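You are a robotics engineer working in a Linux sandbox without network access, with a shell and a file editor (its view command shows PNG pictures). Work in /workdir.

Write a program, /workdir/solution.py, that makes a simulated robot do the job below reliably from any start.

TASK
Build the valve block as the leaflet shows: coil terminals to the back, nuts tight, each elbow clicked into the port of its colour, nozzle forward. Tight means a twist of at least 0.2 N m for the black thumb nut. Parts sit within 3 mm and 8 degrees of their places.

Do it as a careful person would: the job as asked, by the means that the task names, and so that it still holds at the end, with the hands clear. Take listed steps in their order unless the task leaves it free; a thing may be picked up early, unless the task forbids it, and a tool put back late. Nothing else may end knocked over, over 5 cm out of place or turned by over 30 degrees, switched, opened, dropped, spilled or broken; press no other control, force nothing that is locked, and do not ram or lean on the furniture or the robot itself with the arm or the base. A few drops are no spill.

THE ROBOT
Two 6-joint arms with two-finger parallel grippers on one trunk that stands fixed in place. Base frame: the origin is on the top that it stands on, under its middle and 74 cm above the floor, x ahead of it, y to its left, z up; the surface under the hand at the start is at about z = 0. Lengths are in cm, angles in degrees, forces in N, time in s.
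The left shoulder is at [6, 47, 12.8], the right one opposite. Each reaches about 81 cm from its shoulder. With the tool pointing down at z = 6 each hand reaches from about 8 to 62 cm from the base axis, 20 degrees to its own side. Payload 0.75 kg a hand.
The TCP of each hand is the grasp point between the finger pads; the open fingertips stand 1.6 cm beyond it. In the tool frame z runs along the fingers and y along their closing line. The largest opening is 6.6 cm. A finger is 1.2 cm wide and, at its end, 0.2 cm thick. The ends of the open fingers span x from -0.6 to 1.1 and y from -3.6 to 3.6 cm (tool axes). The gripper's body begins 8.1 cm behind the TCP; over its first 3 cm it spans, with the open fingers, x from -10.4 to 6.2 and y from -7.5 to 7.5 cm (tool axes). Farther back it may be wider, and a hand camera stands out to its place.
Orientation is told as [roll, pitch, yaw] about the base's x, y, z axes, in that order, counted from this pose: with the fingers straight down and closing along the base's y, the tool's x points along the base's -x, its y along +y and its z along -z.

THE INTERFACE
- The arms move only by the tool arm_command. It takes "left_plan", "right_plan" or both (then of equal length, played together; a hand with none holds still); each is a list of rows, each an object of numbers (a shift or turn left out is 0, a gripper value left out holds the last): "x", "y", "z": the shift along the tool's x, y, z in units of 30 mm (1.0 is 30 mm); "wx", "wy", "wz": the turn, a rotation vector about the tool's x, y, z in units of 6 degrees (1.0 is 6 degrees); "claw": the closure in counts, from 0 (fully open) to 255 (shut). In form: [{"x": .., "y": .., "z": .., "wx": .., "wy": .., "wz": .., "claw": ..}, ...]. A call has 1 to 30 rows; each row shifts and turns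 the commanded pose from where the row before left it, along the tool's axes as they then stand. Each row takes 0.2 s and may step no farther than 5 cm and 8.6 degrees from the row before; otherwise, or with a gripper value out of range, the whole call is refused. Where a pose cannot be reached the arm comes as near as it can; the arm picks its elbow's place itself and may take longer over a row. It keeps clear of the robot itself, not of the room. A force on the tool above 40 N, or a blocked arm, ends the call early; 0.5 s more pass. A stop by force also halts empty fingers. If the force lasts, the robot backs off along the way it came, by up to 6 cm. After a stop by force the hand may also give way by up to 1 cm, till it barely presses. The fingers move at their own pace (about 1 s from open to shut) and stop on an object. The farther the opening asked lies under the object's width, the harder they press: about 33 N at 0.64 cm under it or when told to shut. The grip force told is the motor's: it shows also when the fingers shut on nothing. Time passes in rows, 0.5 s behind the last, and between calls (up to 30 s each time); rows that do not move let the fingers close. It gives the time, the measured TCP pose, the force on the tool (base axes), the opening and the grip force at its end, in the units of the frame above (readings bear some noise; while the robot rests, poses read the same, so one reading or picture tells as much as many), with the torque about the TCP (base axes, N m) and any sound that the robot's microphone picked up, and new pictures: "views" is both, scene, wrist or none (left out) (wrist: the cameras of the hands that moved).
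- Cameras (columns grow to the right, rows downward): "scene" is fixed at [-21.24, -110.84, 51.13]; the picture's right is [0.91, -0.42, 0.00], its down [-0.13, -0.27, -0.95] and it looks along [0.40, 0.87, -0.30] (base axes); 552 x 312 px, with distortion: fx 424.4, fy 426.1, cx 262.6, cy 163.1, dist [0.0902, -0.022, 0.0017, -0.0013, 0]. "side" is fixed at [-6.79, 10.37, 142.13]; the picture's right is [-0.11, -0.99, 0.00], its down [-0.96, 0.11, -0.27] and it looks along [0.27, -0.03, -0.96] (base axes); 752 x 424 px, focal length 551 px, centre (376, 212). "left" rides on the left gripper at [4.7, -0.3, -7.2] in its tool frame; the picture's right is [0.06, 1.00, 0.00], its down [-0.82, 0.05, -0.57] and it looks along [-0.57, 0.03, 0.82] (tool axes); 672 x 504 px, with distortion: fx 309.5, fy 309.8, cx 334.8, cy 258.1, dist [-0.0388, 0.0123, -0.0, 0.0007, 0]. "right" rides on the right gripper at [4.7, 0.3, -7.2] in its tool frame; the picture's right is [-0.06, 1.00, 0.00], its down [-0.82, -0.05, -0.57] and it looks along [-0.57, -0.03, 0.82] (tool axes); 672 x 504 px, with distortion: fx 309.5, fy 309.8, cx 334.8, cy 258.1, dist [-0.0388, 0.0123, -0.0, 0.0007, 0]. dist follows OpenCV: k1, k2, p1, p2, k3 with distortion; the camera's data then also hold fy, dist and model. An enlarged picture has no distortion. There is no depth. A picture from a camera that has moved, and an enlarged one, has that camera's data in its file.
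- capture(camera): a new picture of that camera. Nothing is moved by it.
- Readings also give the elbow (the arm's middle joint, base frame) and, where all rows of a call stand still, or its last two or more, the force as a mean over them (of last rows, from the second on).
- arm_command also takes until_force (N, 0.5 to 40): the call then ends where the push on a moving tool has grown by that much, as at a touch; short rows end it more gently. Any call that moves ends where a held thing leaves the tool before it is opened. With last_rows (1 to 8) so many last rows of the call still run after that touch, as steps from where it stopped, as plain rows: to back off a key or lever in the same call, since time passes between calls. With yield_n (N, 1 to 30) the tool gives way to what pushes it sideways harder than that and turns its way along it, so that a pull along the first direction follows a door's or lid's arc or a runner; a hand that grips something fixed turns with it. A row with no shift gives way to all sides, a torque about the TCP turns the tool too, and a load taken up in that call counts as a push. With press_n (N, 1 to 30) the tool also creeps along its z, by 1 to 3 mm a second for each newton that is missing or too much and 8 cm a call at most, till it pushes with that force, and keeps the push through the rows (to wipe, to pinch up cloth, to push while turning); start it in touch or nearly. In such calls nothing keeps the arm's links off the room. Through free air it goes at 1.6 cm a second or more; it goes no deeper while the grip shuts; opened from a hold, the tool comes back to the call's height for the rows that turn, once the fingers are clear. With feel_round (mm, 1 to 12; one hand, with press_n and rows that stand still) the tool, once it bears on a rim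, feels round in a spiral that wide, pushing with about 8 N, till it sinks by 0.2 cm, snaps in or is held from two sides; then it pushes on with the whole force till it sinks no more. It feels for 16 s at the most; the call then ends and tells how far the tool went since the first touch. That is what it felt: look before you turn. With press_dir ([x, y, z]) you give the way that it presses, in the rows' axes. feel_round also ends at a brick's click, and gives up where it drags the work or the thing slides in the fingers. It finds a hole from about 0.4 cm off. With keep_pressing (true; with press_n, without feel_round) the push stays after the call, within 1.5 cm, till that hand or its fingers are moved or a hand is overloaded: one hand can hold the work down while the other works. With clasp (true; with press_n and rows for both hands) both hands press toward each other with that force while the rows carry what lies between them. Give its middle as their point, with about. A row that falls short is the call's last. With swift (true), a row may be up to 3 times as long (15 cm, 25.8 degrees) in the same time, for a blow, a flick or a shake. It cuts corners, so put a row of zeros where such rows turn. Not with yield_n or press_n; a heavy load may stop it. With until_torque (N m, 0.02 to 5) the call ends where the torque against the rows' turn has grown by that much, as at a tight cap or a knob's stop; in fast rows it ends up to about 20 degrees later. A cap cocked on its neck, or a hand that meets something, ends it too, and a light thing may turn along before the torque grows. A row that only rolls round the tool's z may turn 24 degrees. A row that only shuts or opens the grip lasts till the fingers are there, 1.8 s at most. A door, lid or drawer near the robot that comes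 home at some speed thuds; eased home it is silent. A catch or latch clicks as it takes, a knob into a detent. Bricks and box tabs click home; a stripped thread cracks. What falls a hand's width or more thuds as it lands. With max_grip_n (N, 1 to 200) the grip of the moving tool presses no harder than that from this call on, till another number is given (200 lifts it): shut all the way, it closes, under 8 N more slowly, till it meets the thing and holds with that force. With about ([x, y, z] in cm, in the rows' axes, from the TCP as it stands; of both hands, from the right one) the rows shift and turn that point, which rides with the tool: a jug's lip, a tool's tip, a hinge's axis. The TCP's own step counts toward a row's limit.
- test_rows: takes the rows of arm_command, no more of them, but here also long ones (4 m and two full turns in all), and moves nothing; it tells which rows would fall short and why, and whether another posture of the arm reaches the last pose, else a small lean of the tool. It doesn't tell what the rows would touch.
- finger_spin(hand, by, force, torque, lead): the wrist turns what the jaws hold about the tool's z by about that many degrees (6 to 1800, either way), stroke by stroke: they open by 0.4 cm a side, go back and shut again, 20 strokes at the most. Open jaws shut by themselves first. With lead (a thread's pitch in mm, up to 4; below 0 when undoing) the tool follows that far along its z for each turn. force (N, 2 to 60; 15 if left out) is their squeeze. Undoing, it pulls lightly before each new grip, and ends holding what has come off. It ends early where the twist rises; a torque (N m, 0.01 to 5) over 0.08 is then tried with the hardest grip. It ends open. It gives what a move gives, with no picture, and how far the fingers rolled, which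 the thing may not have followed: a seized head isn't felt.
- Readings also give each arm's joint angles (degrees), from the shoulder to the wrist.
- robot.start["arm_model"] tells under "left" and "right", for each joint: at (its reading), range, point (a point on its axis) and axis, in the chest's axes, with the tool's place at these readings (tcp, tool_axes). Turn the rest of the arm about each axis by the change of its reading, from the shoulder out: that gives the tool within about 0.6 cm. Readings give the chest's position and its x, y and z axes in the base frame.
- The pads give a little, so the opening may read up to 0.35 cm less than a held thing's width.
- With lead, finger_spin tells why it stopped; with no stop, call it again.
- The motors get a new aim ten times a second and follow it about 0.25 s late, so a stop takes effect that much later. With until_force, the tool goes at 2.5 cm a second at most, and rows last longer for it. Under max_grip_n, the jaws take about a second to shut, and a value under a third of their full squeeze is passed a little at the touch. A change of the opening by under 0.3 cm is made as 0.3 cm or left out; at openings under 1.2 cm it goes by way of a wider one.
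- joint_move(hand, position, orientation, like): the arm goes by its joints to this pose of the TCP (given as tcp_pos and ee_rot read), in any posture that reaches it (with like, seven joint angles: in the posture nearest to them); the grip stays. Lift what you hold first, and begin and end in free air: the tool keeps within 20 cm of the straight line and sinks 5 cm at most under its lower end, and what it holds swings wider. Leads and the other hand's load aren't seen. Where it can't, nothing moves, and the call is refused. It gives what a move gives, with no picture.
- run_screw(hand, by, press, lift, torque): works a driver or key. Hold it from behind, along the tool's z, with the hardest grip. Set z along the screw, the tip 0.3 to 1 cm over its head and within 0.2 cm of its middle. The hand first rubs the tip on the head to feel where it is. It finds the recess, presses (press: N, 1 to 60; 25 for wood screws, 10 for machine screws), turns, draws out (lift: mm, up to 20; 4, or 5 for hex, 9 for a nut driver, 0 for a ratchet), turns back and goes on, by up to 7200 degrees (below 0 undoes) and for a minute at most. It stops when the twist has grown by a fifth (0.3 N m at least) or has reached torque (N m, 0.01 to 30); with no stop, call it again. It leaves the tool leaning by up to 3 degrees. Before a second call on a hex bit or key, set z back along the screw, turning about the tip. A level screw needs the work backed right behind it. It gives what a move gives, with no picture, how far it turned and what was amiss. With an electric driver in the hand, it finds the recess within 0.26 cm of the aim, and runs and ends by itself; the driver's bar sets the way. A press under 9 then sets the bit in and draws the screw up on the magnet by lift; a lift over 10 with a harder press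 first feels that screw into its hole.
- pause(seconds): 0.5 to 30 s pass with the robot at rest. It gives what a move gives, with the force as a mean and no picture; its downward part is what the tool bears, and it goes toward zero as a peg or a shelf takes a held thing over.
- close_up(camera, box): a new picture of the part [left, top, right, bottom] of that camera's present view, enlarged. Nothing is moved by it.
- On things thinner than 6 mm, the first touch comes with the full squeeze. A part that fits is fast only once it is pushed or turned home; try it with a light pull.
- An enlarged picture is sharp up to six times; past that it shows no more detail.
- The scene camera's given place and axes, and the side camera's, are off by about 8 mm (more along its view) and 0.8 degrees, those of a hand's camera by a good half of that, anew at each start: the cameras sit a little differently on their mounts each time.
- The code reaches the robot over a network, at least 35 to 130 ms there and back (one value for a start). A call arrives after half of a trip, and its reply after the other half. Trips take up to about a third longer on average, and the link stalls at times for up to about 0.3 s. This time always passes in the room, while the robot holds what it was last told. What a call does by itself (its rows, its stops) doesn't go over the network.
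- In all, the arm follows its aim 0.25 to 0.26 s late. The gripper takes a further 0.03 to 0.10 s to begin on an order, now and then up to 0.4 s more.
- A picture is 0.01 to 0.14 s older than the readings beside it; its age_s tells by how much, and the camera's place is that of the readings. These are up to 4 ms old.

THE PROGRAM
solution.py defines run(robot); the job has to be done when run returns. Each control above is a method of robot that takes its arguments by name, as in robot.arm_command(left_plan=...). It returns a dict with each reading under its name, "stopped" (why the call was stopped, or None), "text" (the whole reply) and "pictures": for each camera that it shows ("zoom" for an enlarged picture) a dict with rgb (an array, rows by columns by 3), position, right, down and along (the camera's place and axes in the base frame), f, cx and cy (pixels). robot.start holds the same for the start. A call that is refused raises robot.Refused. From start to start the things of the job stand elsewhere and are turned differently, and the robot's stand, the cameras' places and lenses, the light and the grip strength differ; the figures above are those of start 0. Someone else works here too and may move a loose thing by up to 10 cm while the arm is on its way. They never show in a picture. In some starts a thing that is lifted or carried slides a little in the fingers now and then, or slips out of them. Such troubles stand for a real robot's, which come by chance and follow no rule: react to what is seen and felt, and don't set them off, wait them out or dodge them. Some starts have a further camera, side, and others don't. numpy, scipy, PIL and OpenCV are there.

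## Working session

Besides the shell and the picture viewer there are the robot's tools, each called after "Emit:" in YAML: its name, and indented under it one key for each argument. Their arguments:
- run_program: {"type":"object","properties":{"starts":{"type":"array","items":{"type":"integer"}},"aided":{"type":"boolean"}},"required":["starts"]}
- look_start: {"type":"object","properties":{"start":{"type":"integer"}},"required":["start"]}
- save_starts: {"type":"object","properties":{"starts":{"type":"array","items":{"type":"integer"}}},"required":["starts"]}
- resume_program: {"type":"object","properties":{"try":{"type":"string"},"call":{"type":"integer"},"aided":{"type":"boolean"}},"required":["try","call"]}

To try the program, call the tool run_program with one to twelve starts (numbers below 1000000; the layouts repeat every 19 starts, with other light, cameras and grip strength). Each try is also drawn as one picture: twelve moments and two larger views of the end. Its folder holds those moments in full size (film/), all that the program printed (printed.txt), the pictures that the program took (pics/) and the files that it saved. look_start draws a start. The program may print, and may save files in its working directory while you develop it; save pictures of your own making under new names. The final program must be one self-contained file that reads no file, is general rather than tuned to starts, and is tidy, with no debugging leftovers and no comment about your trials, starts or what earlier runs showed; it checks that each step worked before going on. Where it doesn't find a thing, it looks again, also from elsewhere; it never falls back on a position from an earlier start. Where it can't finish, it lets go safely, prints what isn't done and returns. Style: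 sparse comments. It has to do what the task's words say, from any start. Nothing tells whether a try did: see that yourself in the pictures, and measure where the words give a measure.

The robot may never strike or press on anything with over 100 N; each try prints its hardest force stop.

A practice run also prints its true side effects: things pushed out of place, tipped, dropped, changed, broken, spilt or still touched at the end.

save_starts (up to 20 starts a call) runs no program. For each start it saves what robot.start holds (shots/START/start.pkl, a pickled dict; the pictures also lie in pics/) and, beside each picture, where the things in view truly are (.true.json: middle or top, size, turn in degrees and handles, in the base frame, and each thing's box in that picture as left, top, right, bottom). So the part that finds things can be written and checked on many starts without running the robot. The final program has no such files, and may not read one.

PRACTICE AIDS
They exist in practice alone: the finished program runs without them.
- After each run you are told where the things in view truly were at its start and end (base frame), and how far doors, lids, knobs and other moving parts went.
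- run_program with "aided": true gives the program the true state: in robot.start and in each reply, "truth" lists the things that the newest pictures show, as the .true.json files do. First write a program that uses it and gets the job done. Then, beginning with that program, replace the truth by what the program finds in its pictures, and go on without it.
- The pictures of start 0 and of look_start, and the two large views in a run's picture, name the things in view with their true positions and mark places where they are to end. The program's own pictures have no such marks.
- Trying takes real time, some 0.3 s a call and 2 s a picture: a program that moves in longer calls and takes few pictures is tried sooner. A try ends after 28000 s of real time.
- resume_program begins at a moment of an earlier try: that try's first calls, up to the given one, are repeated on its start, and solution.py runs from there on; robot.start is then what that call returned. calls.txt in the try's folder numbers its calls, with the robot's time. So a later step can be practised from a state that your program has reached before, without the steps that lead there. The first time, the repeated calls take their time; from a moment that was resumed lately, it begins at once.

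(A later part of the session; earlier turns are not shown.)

```bash
cd /workdir/dev; cat h_job.py
```

```text
# ---------------------------------------------------------------- the job

SURVEY = [(22, 14, 0, 0), (38, 22, 0, 0), (48, 38, 0, 0), (27, 40, 0, 0), (14, 30, 0, 15), (9, 16, -5, 25)]
ASPECTS = [(0, 0, 0, 20), (35, -15, 0, 17), (-40, 10, 15, 17), (-85, 0, 0, 19), (0, -25, -15, 16), (-20, -10, 30, 18)]
LOOKS = np.array([rz(yaw) @ ry(pitch) @ rx(roll) @ DOWN for yaw in range(-180, 180, 20)
                  for pitch in range(-30, 46, 15) for roll in range(-30, 31, 15)])


class Job:
    def __init__(self, robot):
        self.robot, self.clicked = robot, set()
        self.arms = [Arm(robot, side, self.clicked) for side in ('left', 'right')]
        self.bench = Bench([arm.chain.shoulder for arm in self.arms])
        self.ground, self.tried, self.used, self.tight = Ground([], 24), [], [], 0
        self.plan = self.placing = self.trouble = None

    def park(self, arm):
        goal = tool((24, 38 * arm.sign, 28))
        if norm((arm.pose - goal)[:3, 3]) > 4:
            arm.travel(goal, self.ground, WIDE)

    def use(self, arm):
        self.park(self.arms[arm is self.arms[0]])
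        return arm

    def survey(self, aside=0):
        views = []
        for arm, (x, y, yaw, pitch) in itertools.product(self.arms, SURVEY):
            pose = tool((x - aside / 2, (y + aside) * arm.sign, 28), (yaw + 3 * aside) * arm.sign, pitch)
            self.use(arm).travel(pose, self.ground, WIDE)
            views.append(arm.look())
        return views

    def calibrate(self, views):
        for view in views:
            self.bench.sight_block(view)
        for arm in self.arms:
            if arm.sightings:
                self.bench.block = arm.calibrate(self.bench.block, arm is self.arms[0])

    def circle_block(self, arm):
        """Looks at the block from several sides."""
        target = at(self.bench.block, (-1, 2 * arm.sign, TOP))
        sideways = rz(heading(target - arm.chain.shoulder))[:, 1]
        for yaw, pitch, roll, distance in ASPECTS:
            R = np.array([rot(-lean * sideways) @ rz(yaw * arm.sign) @ ry(k * pitch) @ rx(k * roll * arm.sign) @ DOWN
                          for k in (1, 0.6, 0.2) for lean in (0, 8, 16, 24)])
            poses = frame(target - R @ at(arm.mount, (0, -0.35 * distance, distance)), R)
            for pose in poses[np.isfinite(arm.strain(poses)) & self.ground.free(poses, WIDE)][:1]:
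                self.use(arm).travel(pose, self.ground, WIDE)
                yield arm.look()

    def prepare(self):
        """Finds the block, calibrates both arms on it and maps the bench."""
        for arm in self.arms:
            arm.move(arm.within_reach(raised(arm.pose, max(28 - arm.pose[2, 3], 0.1))))
        views = []
        for aside in 0, 3, 6:
            views += self.survey(aside)
            if any(self.bench.find_block(find_rings(view)) for view in views):
                break
        else:
            raise Trouble('the manifold is not in sight')
        self.calibrate(views)
        self.bench.chart([view.arm.register(view) for view in views])
        self.ground = self.bench.ground(floor=4)
        for arm in self.arms:
            for view in self.circle_block(arm):
                self.calibrate([view])
                views.append(view)
            arm.sight_fingers([view for view in views if view.arm is arm][2:5])
        self.bench.chart([view.arm.register(view) for view in views])
        self.bench.update(views)
        self.bench.first_views = nearest(views, self.bench.block[:3, 3], 12)
        self.ground = self.bench.ground(floor=3)

    def view(self, point, distance=17):
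        """A picture down on a point, from the arm that gets there best."""
        options = []
        for arm in self.arms:
            ray = at(arm.mount, (0, -0.25 * distance, distance))
            poses = frame(point - LOOKS @ ray, LOOKS)
            slant = 1 + (LOOKS @ (ray - arm.mount[:3, 3]))[:, 2] / distance
            cost = arm.strain(poses) + 10 * slant + np.abs(arm.joints(poses)[0] - arm.q).max(1) / 150
            cost += 0.08 * (norm(point - arm.chain.shoulder) + np.where(self.ground.free(poses, WIDE), 0, np.inf))
            options += zip(cost, itertools.repeat(arm), poses)
        for cost, arm, pose in sorted(options, key=lambda option: option[0])[:60:3]:
            if np.isfinite(cost) and self.use(arm).travel(pose, self.ground, WIDE):
                return arm.look()
        raise Trouble('no view of the point %s' % point.round())

    def inspect(self, thing):
        """The part as a near look shows it, or None if it is not there."""
        self.bench.loose.remove(thing)
        if thing.left and thing.left[0].depth and self.confirm(None, thing.kind, *thing.left):
            return None
        view, kind = self.view(thing.middle), thing.kind
        self.bench.update([view], thing.middle, 6 + kind.radius)
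        near = [other for other in self.bench.loose if other.kind is kind and norm(other.middle - thing.middle) < 3]
        if not near:
            note('gone', kind.name, thing.middle); show(view)
            self.bench.update([self.view(thing.middle, 28)], thing.middle, 14)
            return None
        thing, tried, count = near[0], [], 9 if self.bench.tumbled else 5
        view = view.arm.look(thing.middle, np.clip(11 / kind.radius, 1, 4))
        for score, guess in thing.guesses:
            if len(tried) < count and all(norm(offset(guess, other)[3:]) > 40 for _, other in tried):
                tried.append((score, guess))
        fits = [(score, Fit([view], kind.shape, guess, [0.5, 0.5, 0.1, 0.3, 0.3, 10], 0.4)) for score, guess in tried]
        _, best = max(fits, key=lambda pair: 2 * pair[0] + pair[1].score + kind.whiteness(view, pair[1].pose))
        note('inspect', kind.name, thing.middle, ' '.join('%.2f/%.2f/%.1f' % (s, f.score, kind.whiteness(view, f.pose)) for s, f in fits), best.moved); show(view, (kind.shape, best.pose))
        if best.score < 0.25:
            self.bench.loose.remove(thing)
            return None
        thing.pose = best.pose
        return thing

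    def search_block(self, kind):
        self.bench.find_strays([self.view(at(self.bench.block, (-1, y, TOP)), 20) for y in (-6, 0, 6)], kind)

    def next_part(self, kind):
        def promise(thing):
            return thing.score - 0.2 * sum(norm(thing.middle - spot) < 2 for other, spot in self.tried if other is kind)

        surveys = 0
        for _ in range(10):
            least = 0.4 - 0.3 * surveys
            things = [thing for thing in self.bench.loose if thing.kind is kind and promise(thing) > least]
            if things:
                thing = max(things, key=promise)
                thing = thing if thing.sure else self.inspect(thing)
                if thing:
                    self.tried.append((kind, thing.middle))
                    thing.sure = False
                    return thing
            elif surveys < 2:
                surveys, self.bench.tumbled = surveys + 1, True
                self.bench.update(self.survey((3, -3)[surveys - 1]))
                self.search_block(kind)
        raise Trouble('the %s is out of sight or out of reach' % kind.name)

    def pick(self, plan):
        thing, kind = plan.thing, plan.kind
        for arm, pose, grasp in plan.grasps():
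            goal = pose @ grasp.hand
            opening = min(grasp.width + np.array([1.8, 1.4, 1]), key=lambda w: plan.ground.cramp(goal[None], w)[0])
            if self.use(arm).travel(goal @ BACK, self.ground, opening, [goal]):
                break
        self.used.append((arm, grasp))
        arm.part = kind
        note('pick', arm.side, 'cost', plan.cost, 'tilt', np.degrees(np.arccos(-goal[2, 2])), 'width', grasp.width, opening, grasp.lifts, grasp.square)
        view = arm.look(at(pose, kind.middle), np.clip(6 / kind.radius, 1, 4))
        fit = Fit([view], kind.shape, pose, [0.4, 0.4, 0.1, 0.3, 0.3, 5], 0.6)
        note('hover', fit.score, fit.moved); show(view, (kind.shape, fit.pose))
        if fit.score < 0.3:
            raise Trouble('the %s is not where it was' % kind.name)
        goal = raised(fit.pose @ grasp.hand, 0 if grasp.square else -0.15)
        near = goal @ frame((0, 0, at(grasp.hold, kind.points)[:, 2].min().clip(0, TIP) - TIP - 0.3))
        arm.move(near)
        arm.settle(near, 0.15, 0.25, 1.5, 3, PAD)
        arm.move(goal, 0.3)
        arm.settle(goal, 0.2, 0.15, 1.5, 2, PAD)
        if arm.force[2] > 7:
            arm.push(3)
        miss = offset(goal, arm.pose)
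        arm.grip(0)
        note('gripped', miss, arm.opening, grasp.width, arm.force)
        if arm.reply['stopped'] or not -0.4 < arm.opening - grasp.width < 0.2:
            arm.grip(opening)
            arm.move(arm.pose @ BACK)
            raise Trouble('the fingers did not get the %s' % kind.name)
        self.bench.loose.remove(thing)
        arm.load = Grasp(kind, grasp.hand @ twist(miss * (1, 0, 1, 0, 1, 0)), grasp.width, 0, grasp.lifts, grasp.square)
        arm.last_seen = thing.middle
        return arm

    def lift(self, arm, plan):
        """Raises the part. Where it binds in a hole, it is rubbed loose."""
        goal = arm.within_reach(raised(arm.pose, 3))
        for _ in range(5):
            if arm.move(goal, until_force=20):
                return
            arm.check_grip()
            note('BINDS', arm.force)
            arm.push(-4)
            arm.stir(PAD, 0.2, 3)
        arm.push(0)
        arm.release(plan.ground)
        raise Trouble('the %s is stuck' % plan.kind.name)

    def drag(self, arm, plan):
        _, pose = next(plan.destinations(arm))
        note('drag', offset(plan.thing.pose, pose))
        arm.move(raised(pose @ arm.load.hand, 0.2), 0.3)
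        arm.check_grip()
        arm.release(plan.ground)
        arm.last_seen = None
        self.bench.loose.append(Thing(plan.kind, pose))

    def sight_load(self, arm):
        """Finds how the part lies between the fingers."""
        arm.check_grip()
        kind, hold = arm.load.kind, arm.load.hold
        view = arm.look(at(arm.pose @ hold, kind.middle), np.clip(5 / kind.radius, 1, 4))
        if kind in ELBOWS.values():
            view.ignore(at(self.bench.block, loop(self.bench.port(kind), 1.3)))
        pads, spread = view.hand @ frame(PAD), [0.3, 0.03, 0.2, 0.5 if arm.load.square else 4, 3, 0.5]
        fit = Fit([view], kind.shape, view.hand @ hold, spread, 0.3, pads)
        if fit.score < 0.5:
            slides = [pads @ frame((x, 0, z), ry(tilt)) @ frame(-PAD) @ hold
                      for x, z in ((0, 0), (0.5, 0.3), (-0.5, -0.3)) for tilt in (0, 12, -12, 25, -25)]
            best = max((Fit([view], kind.shape, T, spread, 0.3, pads) for T in slides), key=lambda fit: fit.score)
            note('slid?', fit.score, best.score, offset(pads, best.pose @ inv(hold) @ frame(PAD)))
            fit = best if best.score > fit.score + 0.1 else fit
        for _ in range(3):
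            if np.abs(fit.moved[:6] / spread).max() > 2:
                fit = Fit([view], kind.shape, fit.pose, spread, 0.3, pads)
        note('in hand', fit.score, fit.moved); show(view, (kind.shape, fit.pose))
        if fit.score > 0.25:
            arm.load.hand = inv(fit.pose) @ view.hand
        arm.last_seen = at(arm.pose, PAD)

    def sight_place(self, view, place, pose):
        """The pose for the part, as this picture shows the block or the rack."""
        if place.fixture is None:
            return pose
        (shape, T), screens, load = place.fixture, view.screens, view.arm.load
        things = self.bench.built + self.bench.loose + ([Thing(load.kind, view.hand @ load.hold)] if load else [])
        view.screens = screens + [(thing.pose, solid) for thing in things for solid in thing.kind.shape.solids]
        fit = Fit([view], shape, T, [0.15, 0.15, 0.1, 0.3, 0.3, 0.5], 0.3, frame(pose[:3, 3]))
        view.screens = screens
        note('target', fit.score, fit.count, fit.moved); show(view, (shape, fit.pose))
        return fit.pose @ inv(T) @ pose if fit.score > 0.4 else pose

    def put(self, arm, plan, seats=True):
        load, kind = arm.load, plan.kind
        for _ in range(3):
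            hand = load.hand
            for place, pose in plan.destinations(arm, seats):
                if arm.travel(raised(pose, place.depth + 1.5) @ hand, self.ground, then=[pose @ hand]):
                    break
            note('put', 'final' if place.final else 'stop', pose[:3, 3], place.depth, place.cost)
            self.sight_load(arm)
            if norm(offset(hand, load.hand)[3:]) < 5:
                break
        self.placing = place, pose
        if place.depth:
            self.thread(arm, place, pose)
        else:
            arm.move(pose @ load.hand)
        self.leave(arm, plan, place, pose)

    def swivel(self, arm, plan):
        """Turns the nozzle of an elbow that is clicked in forward again."""
        seat = plan.seats[0]
        self.placing = seat, seat.pose
        goal = frame((arm.pose @ arm.load.hold)[:3, 3], seat.pose[:3, :3]) @ arm.load.hand
        arm.move(goal, 0.3)
        arm.settle(goal, 0.3, 0.3, 1.5, 2, PAD)
        self.leave(arm, plan, seat, seat.pose)

    def leave(self, arm, plan, place, pose):
        kind = plan.kind
        if place.final and kind in ELBOWS.values():
            self.click(arm)
        if place.depth:
            arm.push(2)
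        arm.release(plan.ground)
        note('released', arm.opening, arm.force)
        self.placing = None
        if not self.confirm(None if kind in self.clicked else arm, kind, place, pose):
            raise Trouble('the %s is not where it was put' % kind.name)
        arm.last_seen = None

    def sight_left(self, arm, kind, place, pose):
        """By how much a part that was left at a place stands too high and is turned; None if it is not there."""
        for distance in (None, 15) if arm else (15, 19):
            view = self.view(pose[:3, 3], distance) if distance else arm.look(at(pose, kind.middle), 1.5)
            rest = raised(self.sight_place(view, place, pose), -place.drop)
            if kind is PLUNGER and place.final:
                note('plugged', plugged(view, at(rest, (0, 0, 2.65)))); show(view)
                if plugged(view, at(rest, (0, 0, 2.65))):
                    return 0, 0
                continue
            starts = [(dz, 0) for dz in {0, (place.drop + 0.4) * place.final}]
            if place.depth and kind in ELBOWS.values():
                starts += [(0, yaw) for yaw in range(20, 360, 20) if distance]
                view.screens.append((rest, box((-0.6, 0.6), (-0.6, 0.6), (-2, -0.05))))
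            spread, foot = [0.1, 0.1, 0.3, 1, 1, 10], frame(rest[:3, 3])
            fits = [(Fit([view], kind.shape, rest @ frame((0, 0, dz), rz(yaw)), spread, 0.4, foot), yaw)
                    for dz, yaw in starts]
            fit, _ = max(fits, key=lambda pair: pair[0].score - 0.1 * (pair[1] > 0))
            note('left', kind.name, fit.score, offset(rest, fit.pose)[[2, 5]], fit.moved, np.array([f.score for f, _ in fits])); show(view, (kind.shape, fit.pose))
            if fit.score > 0.35:
                return offset(rest, fit.pose)[[2, 5]] * (place.final, place.depth > 0)
        return None

    def confirm(self, arm, kind, place, pose):
        """Looks whether the part stands at a place, and notes it as built in or as loose."""
        seen = self.sight_left(arm, kind, place, pose)
        if seen is None:
            return False
        (height, yaw), rest = seen, raised(pose, -place.drop)
        fast = kind in self.clicked and abs(yaw) < 5 if kind in ELBOWS.values() else kind is NUT or height < 0.3
        if place.final and fast:
            self.bench.built.append(Thing(kind, rest))
            self.used.clear()
        else:
            self.bench.loose.append(Thing(kind, rest @ frame((0, 0, height), rz(yaw)), left=(place, pose)))
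        return True

    def thread(self, arm, place, pose):
        """Gets the part into its hole or onto its pin, with a new look for each try."""
        for _ in range(3):
            aim = self.sight_place(arm.look(), place, pose)
            if self.insert(arm, aim @ arm.load.hand, place.depth):
                return
            arm.push(0)
            arm.move(raised(pose, place.depth + 1.5) @ arm.load.hand, 0.3)
            self.sight_load(arm)
        raise Trouble('the %s does not go in' % arm.load.kind.name)

    def insert(self, arm, goal, depth):
        """Lowers the part into or onto its seat. Where it bears on the rim, it is rubbed round till it sinks."""
        def height():
            return at(arm.pose, point)[2] - at(goal, point)[2]

        kind = arm.load.kind
        point = at(arm.load.hold, (0, 0, kind.points[:, 2].min()))
        arm.settle(raised(goal, height()), 0.3, 0.5, 1.5, 1, point)
        arm.move(raised(goal, depth + 0.7), 0.3)
        idle = np.clip(arm.force[2], -1, 4)
        arm.nudge(goal, point, height() - depth - 0.3)
        inside, stalls = False, 0
        log = []  #D
        for _ in range(30):
            start, push = height(), (12 if inside else 6) + stalls / 3
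            arm.nudge(goal, point, np.clip((push + idle - arm.force[2]) * arm.give, -0.3, height() + 0.5))
            arm.check_grip()
            log.append('%d: %.1f %.1f %.2f %.1f F%.0f;' % (stalls, *drift(goal, arm.pose, point) * (10, 10, 1), (height() - depth) * 10, arm.force[2] - idle))  #D
            bearing = arm.force[2] - idle > 0.6 * push
            if height() < (min(0.4 + 0.12 * stalls, 0.7) if bearing and kind in ELBOWS.values() else 0.2):
                note('INSERTED', *log, height())
                return True
            if not inside and height() < depth - 0.35:
                inside, goal = True, frame((*drift(goal, arm.pose, point)[:2], 0)) @ goal
            if bearing and height() > start - 0.2:
                stalls += 1
                if stalls > 6:
                    break
                radius = 0.06 * stalls + 0.04
                arm.stir(point, radius, 6 * radius * (kind is BAR))
        note('STUCK', *log)
        return False

    def click(self, arm):
        forces = [14, 20, 25, 29, 32, 34, 36, None, 35, 37]
        while arm.part not in self.clicked:
            if not forces:
                arm.push(0)
                raise Trouble('the %s does not click' % arm.part.name)
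            force = forces.pop(0)
            if force:
                arm.push(force)
            else:
                arm.stir(PAD, 0.1, 2)
            note('push', force, arm.force, arm.pose[:3, 3])

    def tighten(self, seat):
        """Tightens a nut with the arm that reaches it best. The hand leans no more than the reach needs."""
        pads, options = at(seat.pose, (0, 0, NUT_GRIP - NUT_START)), []
        for arm, lean in itertools.product(self.arms, np.arange(0, 9, 0.5)):
            hand = tool(pads, heading(pads - arm.chain.shoulder), -lean) @ frame((0, 0, -PAD[2] - lean / 40))
            options.append((arm.strain(hand) + lean + 20 * max(1.4 - arm.joints(hand)[1], 0), arm, hand))
        _, arm, hand = min(options, key=lambda option: option[0])
        note('tighten', arm.side, np.degrees(np.arccos(-hand[2, 2])), arm.joints(hand)[1])
        if not self.use(arm).travel(hand @ BACK, self.ground, NUT_OPEN):
            raise Trouble('the nut is out of reach')
        tight = self.screw(arm, self.sight_place(arm.look(), seat, hand))
        arm.move(arm.pose @ BACK)
        seen = self.sight_left(arm, NUT, seat, seat.pose)
        if not tight or seen is not None and seen[0] > 0.5:
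            raise Trouble('the nut does not get tight')

    def screw(self, arm, hand):
        """Turns the nut down, stroke by stroke, till it withstands the torque twice."""
        def centred():
            return hand @ frame(R=rz(heading((inv(hand) @ arm.pose)[:, 0])))

        torque, bearing, width, (first, last) = 0.26, False, NUT.grasps[0].width, arm.limits[5]
        arm.roll(first - arm.q[5], 23)
        arm.move(centred(), 0.3)
        for _ in range(14):
            arm.settle(centred(), 0.2, 0.2, 2, 4, PAD)
            arm.grip(0)
            if abs(arm.opening - width) > 0.35:
                arm.grip(NUT_OPEN)
                break
            start = arm.q[5]
            arm.roll(*((115, 4) if bearing else (last - start, 12)), until_torque=torque)
            stopped, turned = arm.reply['stopped'] or '', arm.q[5] - start
            note('stroke', turned, arm.torque, arm.opening, (arm.pose - hand)[:3, 3], stopped[30:70])
            held = abs(arm.opening - width) < 0.15
            arm.push(0)
            arm.grip(NUT_OPEN)
            if bearing and held and 'torque' in stopped and turned < 30:
                return True
            if stopped and 'torque' not in stopped:
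                torque = max(torque - 0.015, 0.23)
            bearing = bool(stopped)
            arm.settle(raised(centred(), 0.2), 0.4, 0.35, 2, 4, PAD)
            if not arm.roll((0 if bearing else first) - arm.q[5], 23, until_torque=0.25):  # a finger met the bar
                note('BAR', arm.torque, (arm.pose - hand)[:3, 3])
                hand = raised(hand, 0.2)
        return False

    def advance(self, kind):
        """Takes a part to its seat, or to where it can be grasped better."""
        self.placing = None
        self.plan = Plan(self.arms, self.bench, self.next_part(kind), self.used, kind in self.clicked)
        self.ground = self.bench.ground(floor=3)
        arm = self.pick(self.plan)
        if kind in self.clicked:
            self.swivel(arm, self.plan)
        elif arm.load.lifts:
            self.lift(arm, self.plan)
            self.sight_load(arm)
            self.put(arm, self.plan)
        else:
            self.drag(arm, self.plan)

    def recover(self):
        """Puts down what a hand still holds, and looks for what it has lost."""
        for arm in self.arms:
            if arm.holding and arm.load.lifts and arm.load.kind not in self.clicked:
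                self.attempt(self.put, arm, self.plan, False)
            if arm.holding:
                arm.move(raised(arm.pose, min(2 - arm.pose[2, 3], 0.1)), 0.3, until_force=6)
                arm.release(self.plan.ground)
            if arm.last_seen is not None:
                start, end = arm.last_seen, at(arm.pose, PAD)
                if arm.load:
                    arm.release(self.plan.ground)
                arm.last_seen, self.bench.tumbled = None, True
                if self.placing and self.confirm(arm, self.plan.kind, *self.placing):
                    continue
                for spot in np.linspace(start, end, int(norm(end - start) / 15 + 1.7)) * (1, 1, 0):
                    self.bench.update([self.view(spot, 26)], spot, 14)
                if sum(thing.kind is arm.part for thing in self.bench.loose) < len(self.bench.vacancies(arm.part)):
                    self.search_block(arm.part)

    def attempt(self, step, *arguments):
        try:
            step(*arguments)
        except Exception as trouble:
            note('TROUBLE', trouble)
            self.trouble = trouble
            return False
        return True

    def fit_all(self, kinds):
        tries = dict.fromkeys(kinds, 0)
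        while missing := [kind for kind in kinds if self.bench.vacancies(kind)]:
            kind = min(missing, key=lambda kind: tries[kind] // 6)
            if tries[kind] > 8 + 2 * kind.count:
                raise Trouble('gave up on the %s: %s' % (kind.name, self.trouble))
            tries[kind] += 1
            checkpoint(self, kind.name)
            if not self.attempt(self.advance, kind):
                self.attempt(self.recover)
            self.ground = self.bench.ground(floor=3)

    def build(self):
        for kind in PLUNGER, COIL, BAR, NUT:
            self.fit_all([kind])
        for seat in self.bench.seats(NUT):
            if self.tight > (seat.pose[1, 3] < self.bench.block[1, 3]): continue  #D
            checkpoint(self, 'tighten')
            if not any(self.attempt(self.tighten, seat) for _ in range(4)):
                raise self.trouble
            self.tight += 1
        self.fit_all(ELBOWS.values())
        for thing in [thing for thing in self.bench.built[:-1] if thing.kind in self.clicked]:
            self.bench.built.remove(thing)  # a later elbow's fitting may have turned it
            self.confirm(None, thing.kind, self.bench.seats(thing.kind)[0], thing.pose)
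        self.fit_all(ELBOWS.values())

    def undone(self):
        built = [thing.kind for thing in self.bench.built]
        steps = [('fitting the ' + kind.name, built.count(kind), kind.count)
                 for kind in (PLUNGER, COIL, BAR, NUT, *ELBOWS.values())]
        steps.insert(4, ('tightening the nut', self.tight, NUT.count))
        return ['%s (%d of %d done)' % step for step in steps if step[1] < step[2]]


def run(robot):
    job = Job(robot)
    job = resumed(robot) or job  #D
    if job.bench.block is not None: job.prepare = lambda: None  #D
    if job.attempt(job.prepare) and job.attempt(job.build):
        print('The valve block is built.')
    else:
        note('NOT DONE', job.trouble)
        print('Not done: %s. Reason: %s.' % (', '.join(job.undone()), job.trouble))
        job.attempt(job.recover)
    for arm in job.arms:
        job.attempt(job.park, arm)
```

```bash
cd /workdir/dev; cat f_bench.py c2_find.py d2_ground.py; cat t43.py x11.py
```

```text
class Thing:
    """A part on the bench. If a hand put it there, `left` tells the place and the pose that it was let go in."""

    def __init__(self, kind, pose, score=1.0, guesses=(), left=None):
        self.kind, self.pose, self.score, self.guesses = kind, pose, score, list(guesses)
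        self.left, self.sure = left, left is not None

    @property
    def middle(self):
        return at(self.pose, self.kind.middle)

    def covers(self, point):
        rim = cv2.convexHull(np.float32(at(self.pose, self.kind.points)[:, :2]))
        return cv2.pointPolygonTest(rim, (float(point[0]), float(point[1])), True) > -0.3


class Bench:
    """What stands where: the fixed things, the loose parts and the parts that are built in."""

    def __init__(self, shoulders):
        self.shoulders, self.loose, self.built, self.tumbled = shoulders, [], [], False
        self.fixed, self.racks, self.boxes, self.first_views = [], [], [], []
        self.block = self.ports = self.shape = self.mat = self.hidden = None

    def find_block(self, rings):
        for four in itertools.combinations(sorted(rings, key=lambda ring: -ring[1][1]), 4):
            colours, P = zip(*four)
            steps = np.diff(P, axis=0)
            if len(set(colours)) == 4 and np.abs(norm(steps) - 4).max() < 0.6 and np.ptp(steps, axis=0).max() < 0.5:
                R = rz(heading(steps.sum(0)) + 90)
                self.block = frame(np.mean(P, 0) - R @ (PORT_X, 0, TOP), R)
                self.ports, self.shape = colours, block_shape(colours)
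        return self.block is not None

    def sight_block(self, view):
        """Notes how the block lies before the camera, for the arm's calibration."""
        ports = {colour: (PORT_X, y, TOP) for colour, y in zip(self.ports, ROW) if colour != 'yellow'}
        rings = [(ports[colour], view.pixels(p)) for colour, p in find_rings(view)
                 if colour in ports and norm(at(self.block, ports[colour]) - p) < 5]
        if len(rings) > 1:
            (P, uv), spread = zip(*rings), np.array([3, 3, 1, 2, 2, 5])
            pose = self.block @ twist(least_squares(
                lambda d: np.r_[(view.pixels(at(self.block @ twist(d), P)) - uv).ravel(), d / spread], np.zeros(6)).x)
            fit = Fit([view], self.shape, pose, spread, 0.5, pose)
            if fit.score > 0.4:
                sureness = weighting(fit.info[:6, :6] / 4, [0.03] * 3 + [0.1] * 3)
                view.arm.sightings.append((view.q, inv(view.pose) @ fit.pose, sureness))

    def chart(self, views):
        """Finds the leaflet and the racks. Whatever else hides a wide piece of the mat counts as a box."""
        self.fixed = [(self.block, BLOCK_BULK + POSTS + self.shape.solids), (np.eye(4), MAST)]
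        self.fixed += [(frame(p * (1, 1, 0)), FEET) for p in self.shoulders]
        for view in views:
            view.label()
        bare = share(views, 'mat', 0) > 0.05
        self.fixed.append((find_tent(bare, self.block), TENT))
        self.boxes, self.racks = [], []
        free = self.ground().height(1, GRID) < 0.5
        small, large = (cv2.getStructuringElement(cv2.MORPH_ELLIPSE, (n, n)) for n in (33, 61))
        hidden = cv2.dilate(cv2.morphologyEx(np.uint8(~bare & free), cv2.MORPH_OPEN, small), np.ones((9, 9)))
        hidden = cv2.morphologyEx(hidden, cv2.MORPH_CLOSE, large)
        within = (np.abs(GRID - self.block[:2, 3]) < (34, 56)).all(-1) & (GRID[..., 0] > -8)
        self.mat, self.hidden = free & within & (hidden == 0), hidden.copy()
        hidden[:int((12 - CORNER[0]) / CELL)] = 0
        rims = cv2.findContours(hidden, cv2.RETR_EXTERNAL, cv2.CHAIN_APPROX_SIMPLE)[0]
        self.boxes = [(CORNER + CELL * rim[:, 0, ::-1], 10) for rim in rims]
        self.screen(views)
        fits = [[Fit(nearest(views, rack.middle), shape, rack.pose, [0.5, 0.5, 0.1, 0.1, 0.1, 3], 0.6)
                 for shape in (ELBOW_RACK, PLUNGER_RACK)] for rack in self.search(views, [RACK], [])[:2]]
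        fits.sort(key=lambda pair: pair[1].score - pair[0].score)
        self.racks = [pair[i].pose for i, pair in enumerate(fits)]

    def ground(self, without=None, floor=0.0):
        groups = self.fixed + [(T, RACK_BULK) for T in self.racks]
        groups += [(thing.pose, thing.kind.shape.solids) for thing in self.loose + self.built if thing is not without]
        return Ground(self.boxes + [outline for group in groups for outline in outlines(*group)], floor)

    def screen(self, views):
        groups = self.fixed + [(thing.pose, thing.kind.shape.solids) for thing in self.built]
        for view in views:
            view.label([(T, solid) for T, solids in groups for solid in solids])
            for z in np.arange(0, 10, 1.5):
                back = np.linalg.inv(view.homography((*CORNER, z), CELL))
                hidden = cv2.warpPerspective(self.hidden, back, view.size, flags=EXACT, borderValue=int(z == 0))
                view.labels[hidden > 0] = 0

    def bare(self, ground, spot, radius):
        disc = loop((*spot, 0), np.linspace(0, radius, 5).repeat(16), 80)
        cells = np.int32((disc[:, :2] - CORNER) / CELL)
        return ground.height(0, disc).max() == 0 and self.mat[tuple(cells.T)].all()

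    def place(self, x, y, z, depth, yaw=0, final=True, **options):
        return Place(self.block @ frame((x, y, z), rz(yaw)), (self.shape, self.block), depth, final=final, **options)

    def seats(self, kind):
        if kind is PLUNGER:
            return [self.place(TUBE_X, y, TOP + 1.4, 1.3, drop=1.3) for y in ROW]
        if kind is COIL:
            return [self.place(TUBE_X, y, TOP + 0.4, 2.3, drop=0.4) for y in ROW]
        if kind is BAR:
            return [self.place(TUBE_X, 0, 5.9, 2.5, drop=0.1, lean=25)]
        if kind is NUT:
            return [self.place(TUBE_X, y, NUT_START, 1, drop=0.7, lean=35) for y in STUDS]
        return [self.place(*self.port(kind), 1.4)]

    def vacancies(self, kind):
        taken = [thing.pose[:2, 3] for thing in self.built if thing.kind is kind]
        return [seat for seat in self.seats(kind) if all(norm(seat.pose[:2, 3] - p) > 1 for p in taken)]

    def port(self, kind):
        return PORT_X, ROW[self.ports.index(kind.name.split()[0])], TOP

    def holes(self, kind):
        """Where an elbow can stand: in its rack or, if the arms share no other place, loosely in another port."""
        holes = [Place(frame(hole, rz(yaw)), (ELBOW_RACK, rack), 1.3, cost=2)
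                 for rack in self.racks[:1] for hole in at(rack, HOLES) for yaw in range(0, 360, 30)]
        return holes + [self.place(PORT_X, y, TOP + 0.4, 1, yaw, False, cost=12) for y, colour in zip(ROW, self.ports)
                        if kind is not ELBOWS[colour] for yaw in (-60, -30, 0, 30, 60)]

    def search(self, views, kinds, known, region=True):
        """The things of these kinds that the pictures show, the surest first."""
        found = []
        for kind, look in [(kind, look) for kind in kinds for look in kind.looks[:1 + self.tumbled]]:
            evidence = share(views, look.patches[-1][1], look.height) * (self.mat & region)
            sharp, blunt = (cv2.GaussianBlur(evidence, (0, 0), k * look.spread / CELL) for k in (1, 3))
            spots = [spot for spot in peaks(sharp - blunt, 0.05, look.radius)
                     if not any(thing.covers(spot) for thing in known)]
            for spot in spots[:2 * kind.count + 4]:
                options = match(look, spot, views, look.rests, 0.6 + look.spread * 0.6)
                for hole in at(self.racks[0], HOLES) if kind in ELBOWS.values() and self.racks else ():
                    if norm(hole[:2] - spot) < 2.5:
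                        options += match(look, hole[:2], views, [(frame((0, 0, hole[2])), 0)], 0.4)
                if options:
                    options.sort(key=lambda option: -option[0])
                    found.append(Thing(kind, options[0][1], options[0][0], options))
        kept = []
        for thing in sorted(found, key=lambda thing: -thing.score):
            rivals = [other for other in known + kept if other.covers(thing.middle)]
            if not rivals and thing.score > 0.45:
                kept.append(thing)
            elif rivals and rivals[0].kind is thing.kind:
                rivals[0].guesses = sorted(rivals[0].guesses + thing.guesses, key=lambda guess: -guess[0])
        return kept

    def update(self, views, centre=(0, 0), radius=200):
        """Brings the loose parts round a point up to date with the pictures."""
        self.screen(views)
        for view in views:
            racks = view.silhouette([(T, solid) for T in self.racks for solid in RACK_BULK])
            view.labels[racks & among(view.labels, 'dark wood')] = LABELS.index('mat')
        region = norm(GRID - centre[:2]) < radius + 2
        known = [thing for thing in self.loose if norm(thing.middle[:2] - centre[:2]) > radius
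                 or not any(view.read(view.labels, at(thing.pose, thing.kind.points)).all() for view in views)]
        for kinds in [BAR], [COIL, NUT, *ELBOWS.values()], [PLUNGER]:
            known += self.search(views, kinds, known, region)
        self.loose = known

    def find_strays(self, views, kind):
        """Notes parts that lie on the block or against it: outlines that the first pictures did not show."""
        for view in views:
            view.screens += [(self.block, solid) for solid in self.shape.solids]
            view.screens += [(thing.pose, solid) for thing in self.built for solid in thing.kind.shape.solids]
            view.label()
        ground, found = self.ground(), []
        for y in -10, 0, 10:
            spots = at(self.block, np.mgrid[-7:7:0.2, y - 5:y + 5:0.2, :1].reshape(3, -1).T)
            spots[:, 2] = ground.height(0, spots)
            for pose in match_edges(kind, spots, views)[:8]:
                fit = Fit(views, kind.shape, pose, [0.3, 0.3, 0.3, 8, 8, 8], 0.3)
                before = nearest(self.first_views, pose[:3, 3]) or views
                old = Fit(before, kind.shape, fit.pose, [0.1, 0.1, 0.1, 1, 1, 1], 0.15)
                found.append(((fit.score - old.score) * fit.count / (fit.count + 100), fit.pose))
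        for score, pose in sorted(found, key=lambda pair: -pair[0]):
            thing = Thing(kind, pose, 1 + score)
            if score > 0.33 and not any(other.covers(thing.middle) for other in self.loose):
                note('stray', kind.name, score, at(inv(self.block), thing.middle), rotvec(pose[:3, :3]))
                thing.sure = True
                self.loose.append(thing)


# ---------------------------------------------------------------- finding things

CORNER, CELL, SIZE = np.array([-15.0, -65.0]), 0.2, (475, 650)
GRID = CORNER + CELL * np.moveaxis(np.indices(SIZE), 0, -1)


def share(views, names, z):
    """For each cell of the bench: which share of the pictures shows these colours at this height."""
    flats = np.array([view.flat((*CORNER, z), CELL, SIZE) for view in views])
    return (among(flats, names).sum(0) / ((flats > 0).sum(0) + 0.2)).astype(np.float32)


def peaks(image, least, apart):
    n = 2 * int(apart / CELL) + 1
    cells = np.argwhere((image >= cv2.dilate(image, np.ones((n, n)))) & (image > least))
    kept = []
    for cell in sorted(cells, key=lambda cell: -image[tuple(cell)]):
        if all(norm(cell - other) * CELL > apart for other in kept):
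            kept.append(cell)
    return [CORNER + CELL * cell for cell in kept]


def find_tent(bare, block):
    """The middle of the leaflet's front edge: where the bare mat ends behind the block."""
    stencil = np.pad(np.full((40, 210), -1, np.float32), ((8, 0), (8, 8)), constant_values=2)
    options = []
    for yaw in np.arange(-21, 21.1, 1.5):
        T = block @ frame(R=rz(yaw)) @ frame((5, -50, 0))
        warp = np.c_[T[1::-1, 1::-1], (T[1::-1, 3] - CORNER[::-1]) / CELL]
        turned = cv2.warpAffine(bare.astype(np.float32), warp, (500, 130), flags=cv2.WARP_INVERSE_MAP, borderValue=0.5)
        _, score, _, (j, i) = cv2.minMaxLoc(cv2.matchTemplate(turned, stencil, cv2.TM_CCORR))
        options.append((score, T @ frame(((i + 8) * CELL, (j + 113) * CELL, 0))))
    return max(options, key=lambda option: option[0])[1]


def nearest(views, point, count=3):
    seeing = [view for view in views if view.shows(point[None])[0]]
    return sorted(seeing, key=lambda view: norm(view.eye - point) ** 2 / view.eye[2])[:count]


def match(look, spot, views, rests, roam):
    """The poses near a spot, best first, in which the part's colours fit the pictures."""
    centre, cell = np.r_[spot, at(rests[0][0], look.points)[:, 2].max() - 0.4], np.clip(look.radius / 18, 0.08, 0.22)
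    half, slide = int((look.radius + 0.7) / cell), int(roam / cell)
    paints = sorted({names for _, names in look.patches})
    sheets = []
    for view in nearest(views, centre, None):
        labels = view.flat(centre - np.array([1, 1, 0]) * (half + slide) * cell, cell, (2 * (half + slide) + 1,) * 2)
        if labels[half + slide, half + slide] and len(sheets) < 3:
            layers = [among(labels, names) for names in paints + [look.patches[-1][1]]]
            sheets.append((view.eye, np.float32(layers + [labels > 0])))
    found = []
    for (rest, odd), yaw in itertools.product(rests, look.turns) if sheets else ():
        T = frame((*spot, 0), rz(yaw)) @ rest
        patches = [at(T, P) for P, _ in look.patches]
        total = weight = 0
        for eye, layers in sheets:
            canvas = np.zeros((2 * half + 1,) * 2, np.uint8)
            for i in np.argsort([-norm(P.mean(0) - eye) for P in patches]):
                P = eye + (patches[i] - eye) * (centre[2] - eye[2]) / (patches[i][:, 2:] - eye[2])
                rim = cv2.convexHull(np.int32(((P - centre)[:, 1::-1] / cell + half) * 16))
                cv2.fillConvexPoly(canvas, rim, paints.index(look.patches[i][1]) + 1, shift=4)
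            outside = cv2.distanceTransform(np.uint8(canvas == 0), cv2.DIST_L2, 3) * cell
            masks = [(canvas == i + 1) * bool(names) for i, names in enumerate(paints)]
            masks += [(outside > 0.15) & (outside < 0.8), np.any(masks, 0)]
            *hits, stray, seen = (cv2.matchTemplate(layer, np.float32(mask), cv2.TM_CCORR)
                                  for layer, mask in zip(layers, masks))
            part = seen / (masks[-1].sum() + 1)
            overlap = part * sum(hits) / (0.6 * seen + 0.4 * masks[-1].sum() + 2 * stray + 1)
            total += overlap + 2 * cv2.dilate(overlap, np.ones((5, 5)))
            weight += part + 2 * cv2.dilate(part, np.ones((5, 5)))
        _, score, _, (j, i) = cv2.minMaxLoc(total / (weight + 0.03))
        found.append((score - odd, frame(((i - slide) * cell, (j - slide) * cell, 0)) @ T))
    return sorted(found, key=lambda pair: -pair[0])


def edge_maps(view):
    """For eight directions: how clearly an edge runs that way near each pixel."""
    logs = np.log(view.rgb + 15)
    slopes = np.stack([cv2.Sobel(logs, -1, *order, scale=1 / 8) for order in ((1, 0), (0, 1))], -1)
    slope = np.take_along_axis(slopes, norm(slopes).argmax(2)[..., None, None], 2)[:, :, 0]
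    strength, angle = np.clip(norm(slope) / 0.04 - 0.2, 0, 1), np.radians(heading(slope))
    maps = [cv2.dilate(np.float32(strength * np.sin(angle - k * np.pi / 8) ** 8), np.ones((3, 3))) for k in range(8)]
    return cv2.GaussianBlur(np.dstack(maps), (0, 0), 1)


def match_edges(kind, spots, views):
    """The poses on these spots, best first, in which the part's outline fits the pictures."""
    maps, centre, found = [edge_maps(view) for view in views], spots.mean(0), []
    poses = [frame(R=rz(yaw)) @ rest for look in kind.looks for rest, _ in look.rests for yaw in look.turns]
    if kind in ELBOWS.values():
        poses += list(frame((0, 0, -kind.points[:, 2].min()), rz(np.arange(0, 360, 15))))
    for T in poses:
        total = count = 0
        for view, image in zip(views, maps):
            P, D, _ = kind.shape.edges(at(inv(T), view.eye - centre))
            P, ahead = (at(T, X[::len(P) // 60 + 1]) for X in (P, P + 0.01 * D))
            way = np.int32(np.round(heading(view.pixels(centre + ahead) - view.pixels(centre + P)) / 22.5)) % 8
            seen = view.read(view.labels, spots[:, None] + P) > 0
            total += (view.read(image, spots[:, None] + P, way) * seen).mean(1)
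            count += seen.mean(1)
        score = total / (count + 0.5)
        found.append((score.max(), frame(spots[score.argmax()]) @ T))
    return [pose for _, pose in sorted(found, key=lambda pair: -pair[0])]


class Ground:
    """How high things stand over the bench, on grids that widen them by a tight, a fair and a roomy margin."""

    CELL, CORNER, SIZE, MARGINS = 0.125, np.array([-25, -75]), (880, 1200), (0.05, 0.45, 1.2)

    def __init__(self, obstacles, floor=0.0):
        self.maps = [np.full(self.SIZE, floor, np.float32) for _ in self.MARGINS]
        for outline, top in sorted(obstacles, key=lambda obstacle: obstacle[1]):
            rim = [self.cells(outline)[:, ::-1].astype(np.int32)]
            for heights, margin in zip(self.maps, self.MARGINS):
                cv2.fillPoly(heights, rim, max(float(top), floor))
                cv2.polylines(heights, rim, True, max(float(top), floor), int(2 * margin / self.CELL) + 1)

    @classmethod
    def cells(cls, P):
        return np.clip((P[..., :2] - cls.CORNER) / cls.CELL + 0.5, 0, np.array(cls.SIZE) - 1).astype(int)

    def height(self, level, P):
        i = self.cells(P)
        return self.maps[level][i[..., 0], i[..., 1]]

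    def gap(self, level, poses, P):
        """The least height of the points over the ground, in each of the poses."""
        P = P @ np.swapaxes(poses[:, :3, :3], 1, 2) + poses[:, None, :3, 3]
        return (P[..., 2] - self.height(level, P)).min(1)

    def free(self, poses, opening, load=None):
        """In which poses the hand has the room that it needs on its way."""
        points = np.vstack(hand_points(opening) + (() if load is None else (load,)))
        return self.gap(2, poses, points) > 0.8

    def cramp(self, poses, opening):
        """What it costs the hand to work in these poses; infinite where it would touch something."""
        tips, body = hand_points(opening)
        tight, fair, roomy = (self.gap(level, poses, tips) for level in range(3))
        near, far = (self.gap(level, poses, body) for level in (1, 2))
        cost = np.clip(0.25 - tight, 0, 1) * 4 + 1.5 * (fair < -0.1) + 0.5 * (roomy < -0.1) + np.clip(2 - far, 0, 2)
        return np.where((tight > -0.05) & (near > 0.5), cost, np.inf)


def outlines(T, solids):
    placed = [at(T, solid.points) for solid in solids]
    return [(cv2.convexHull(np.float32(P[:, :2]))[:, 0], P[:, 2].max()) for P in placed]
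from off import *
import resource
exec(code(*ALL))
d='/workdir/runs/054_start44';n=max(int(os.path.basename(p)[2:-4]) for p in glob.glob(d+'/cp*.pkl'))
job=checkpoint_job(globals(),d+'/cp%d.pkl'%n);b=job.bench
th=min([t for t in b.loose if t.kind is PLUNGER],key=lambda t:norm(t.middle-(32.4,12.7,.5)));print(th.middle,b.tumbled)
t0=time.time();p=Plan(job.arms,b,th,[],False);print(p.cost,len(p.places),len(p.choices),time.time()-t0,resource.getrusage(0).ru_maxrss//1000,'MB')

_put0 = Job.put
_rng = np.random.default_rng()
_drop = {PLUNGER: _rng.integers(1, 5), COIL: _rng.integers(1, 8), BAR: _rng.integers(1, 3), NUT: _rng.integers(1, 6)}
_drop.update({k: _rng.integers(1, 4) for k in ELBOWS.values()})
_count = {}
def _put(self, arm, plan, seats=True):
    kind = plan.kind
    place, pose = next(plan.destinations(arm, seats))
    if place.final: _count[kind] = _count.get(kind, 0) + 1
    if not place.final or _count[kind] != _drop[kind] or kind in ELBOWS.values() and _count[kind] > 1:
        return _put0(self, arm, plan, seats)
    back = (plan.thing.middle - pose[:3, 3]) * (1, 1, 0)
    back *= _rng.uniform(0.5, 5) / (norm(back) + 1e-6)
    hover = raised(frame(back) @ pose, place.depth + 1.5)
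    z = self.ground.height(2, at(hover, kind.points)).max() + 1 - at(hover, kind.points)[:, 2].min()
    arm.travel(raised(hover, max(z, 0)) @ arm.load.hand, self.ground)
    arm.grip(arm.load.width + 1.5)
    arm.grip(0)
    note('DROPPED', kind.name, at(inv(self.bench.block), hover[:3, 3]))
    for t in self.robot.capture(camera=arm.side)['truth']:
        p = at(inv(self.bench.block), t['centre'])
        if kind.name.split()[-1] in t['name'] and kind.name.split()[0] in t['name'] and abs(p[0]) < 14 and abs(p[1]) < 22 and all(norm(np.array(t['centre']) - b.middle) > 0.9 for b in self.bench.built + self.bench.loose):
            note('LANDED', kind.name, p, 'tilt', t['tilt'], 'yaw', t['yaw'])
    raise Trouble('drop %s' % kind.name)
Job.put = _put
```

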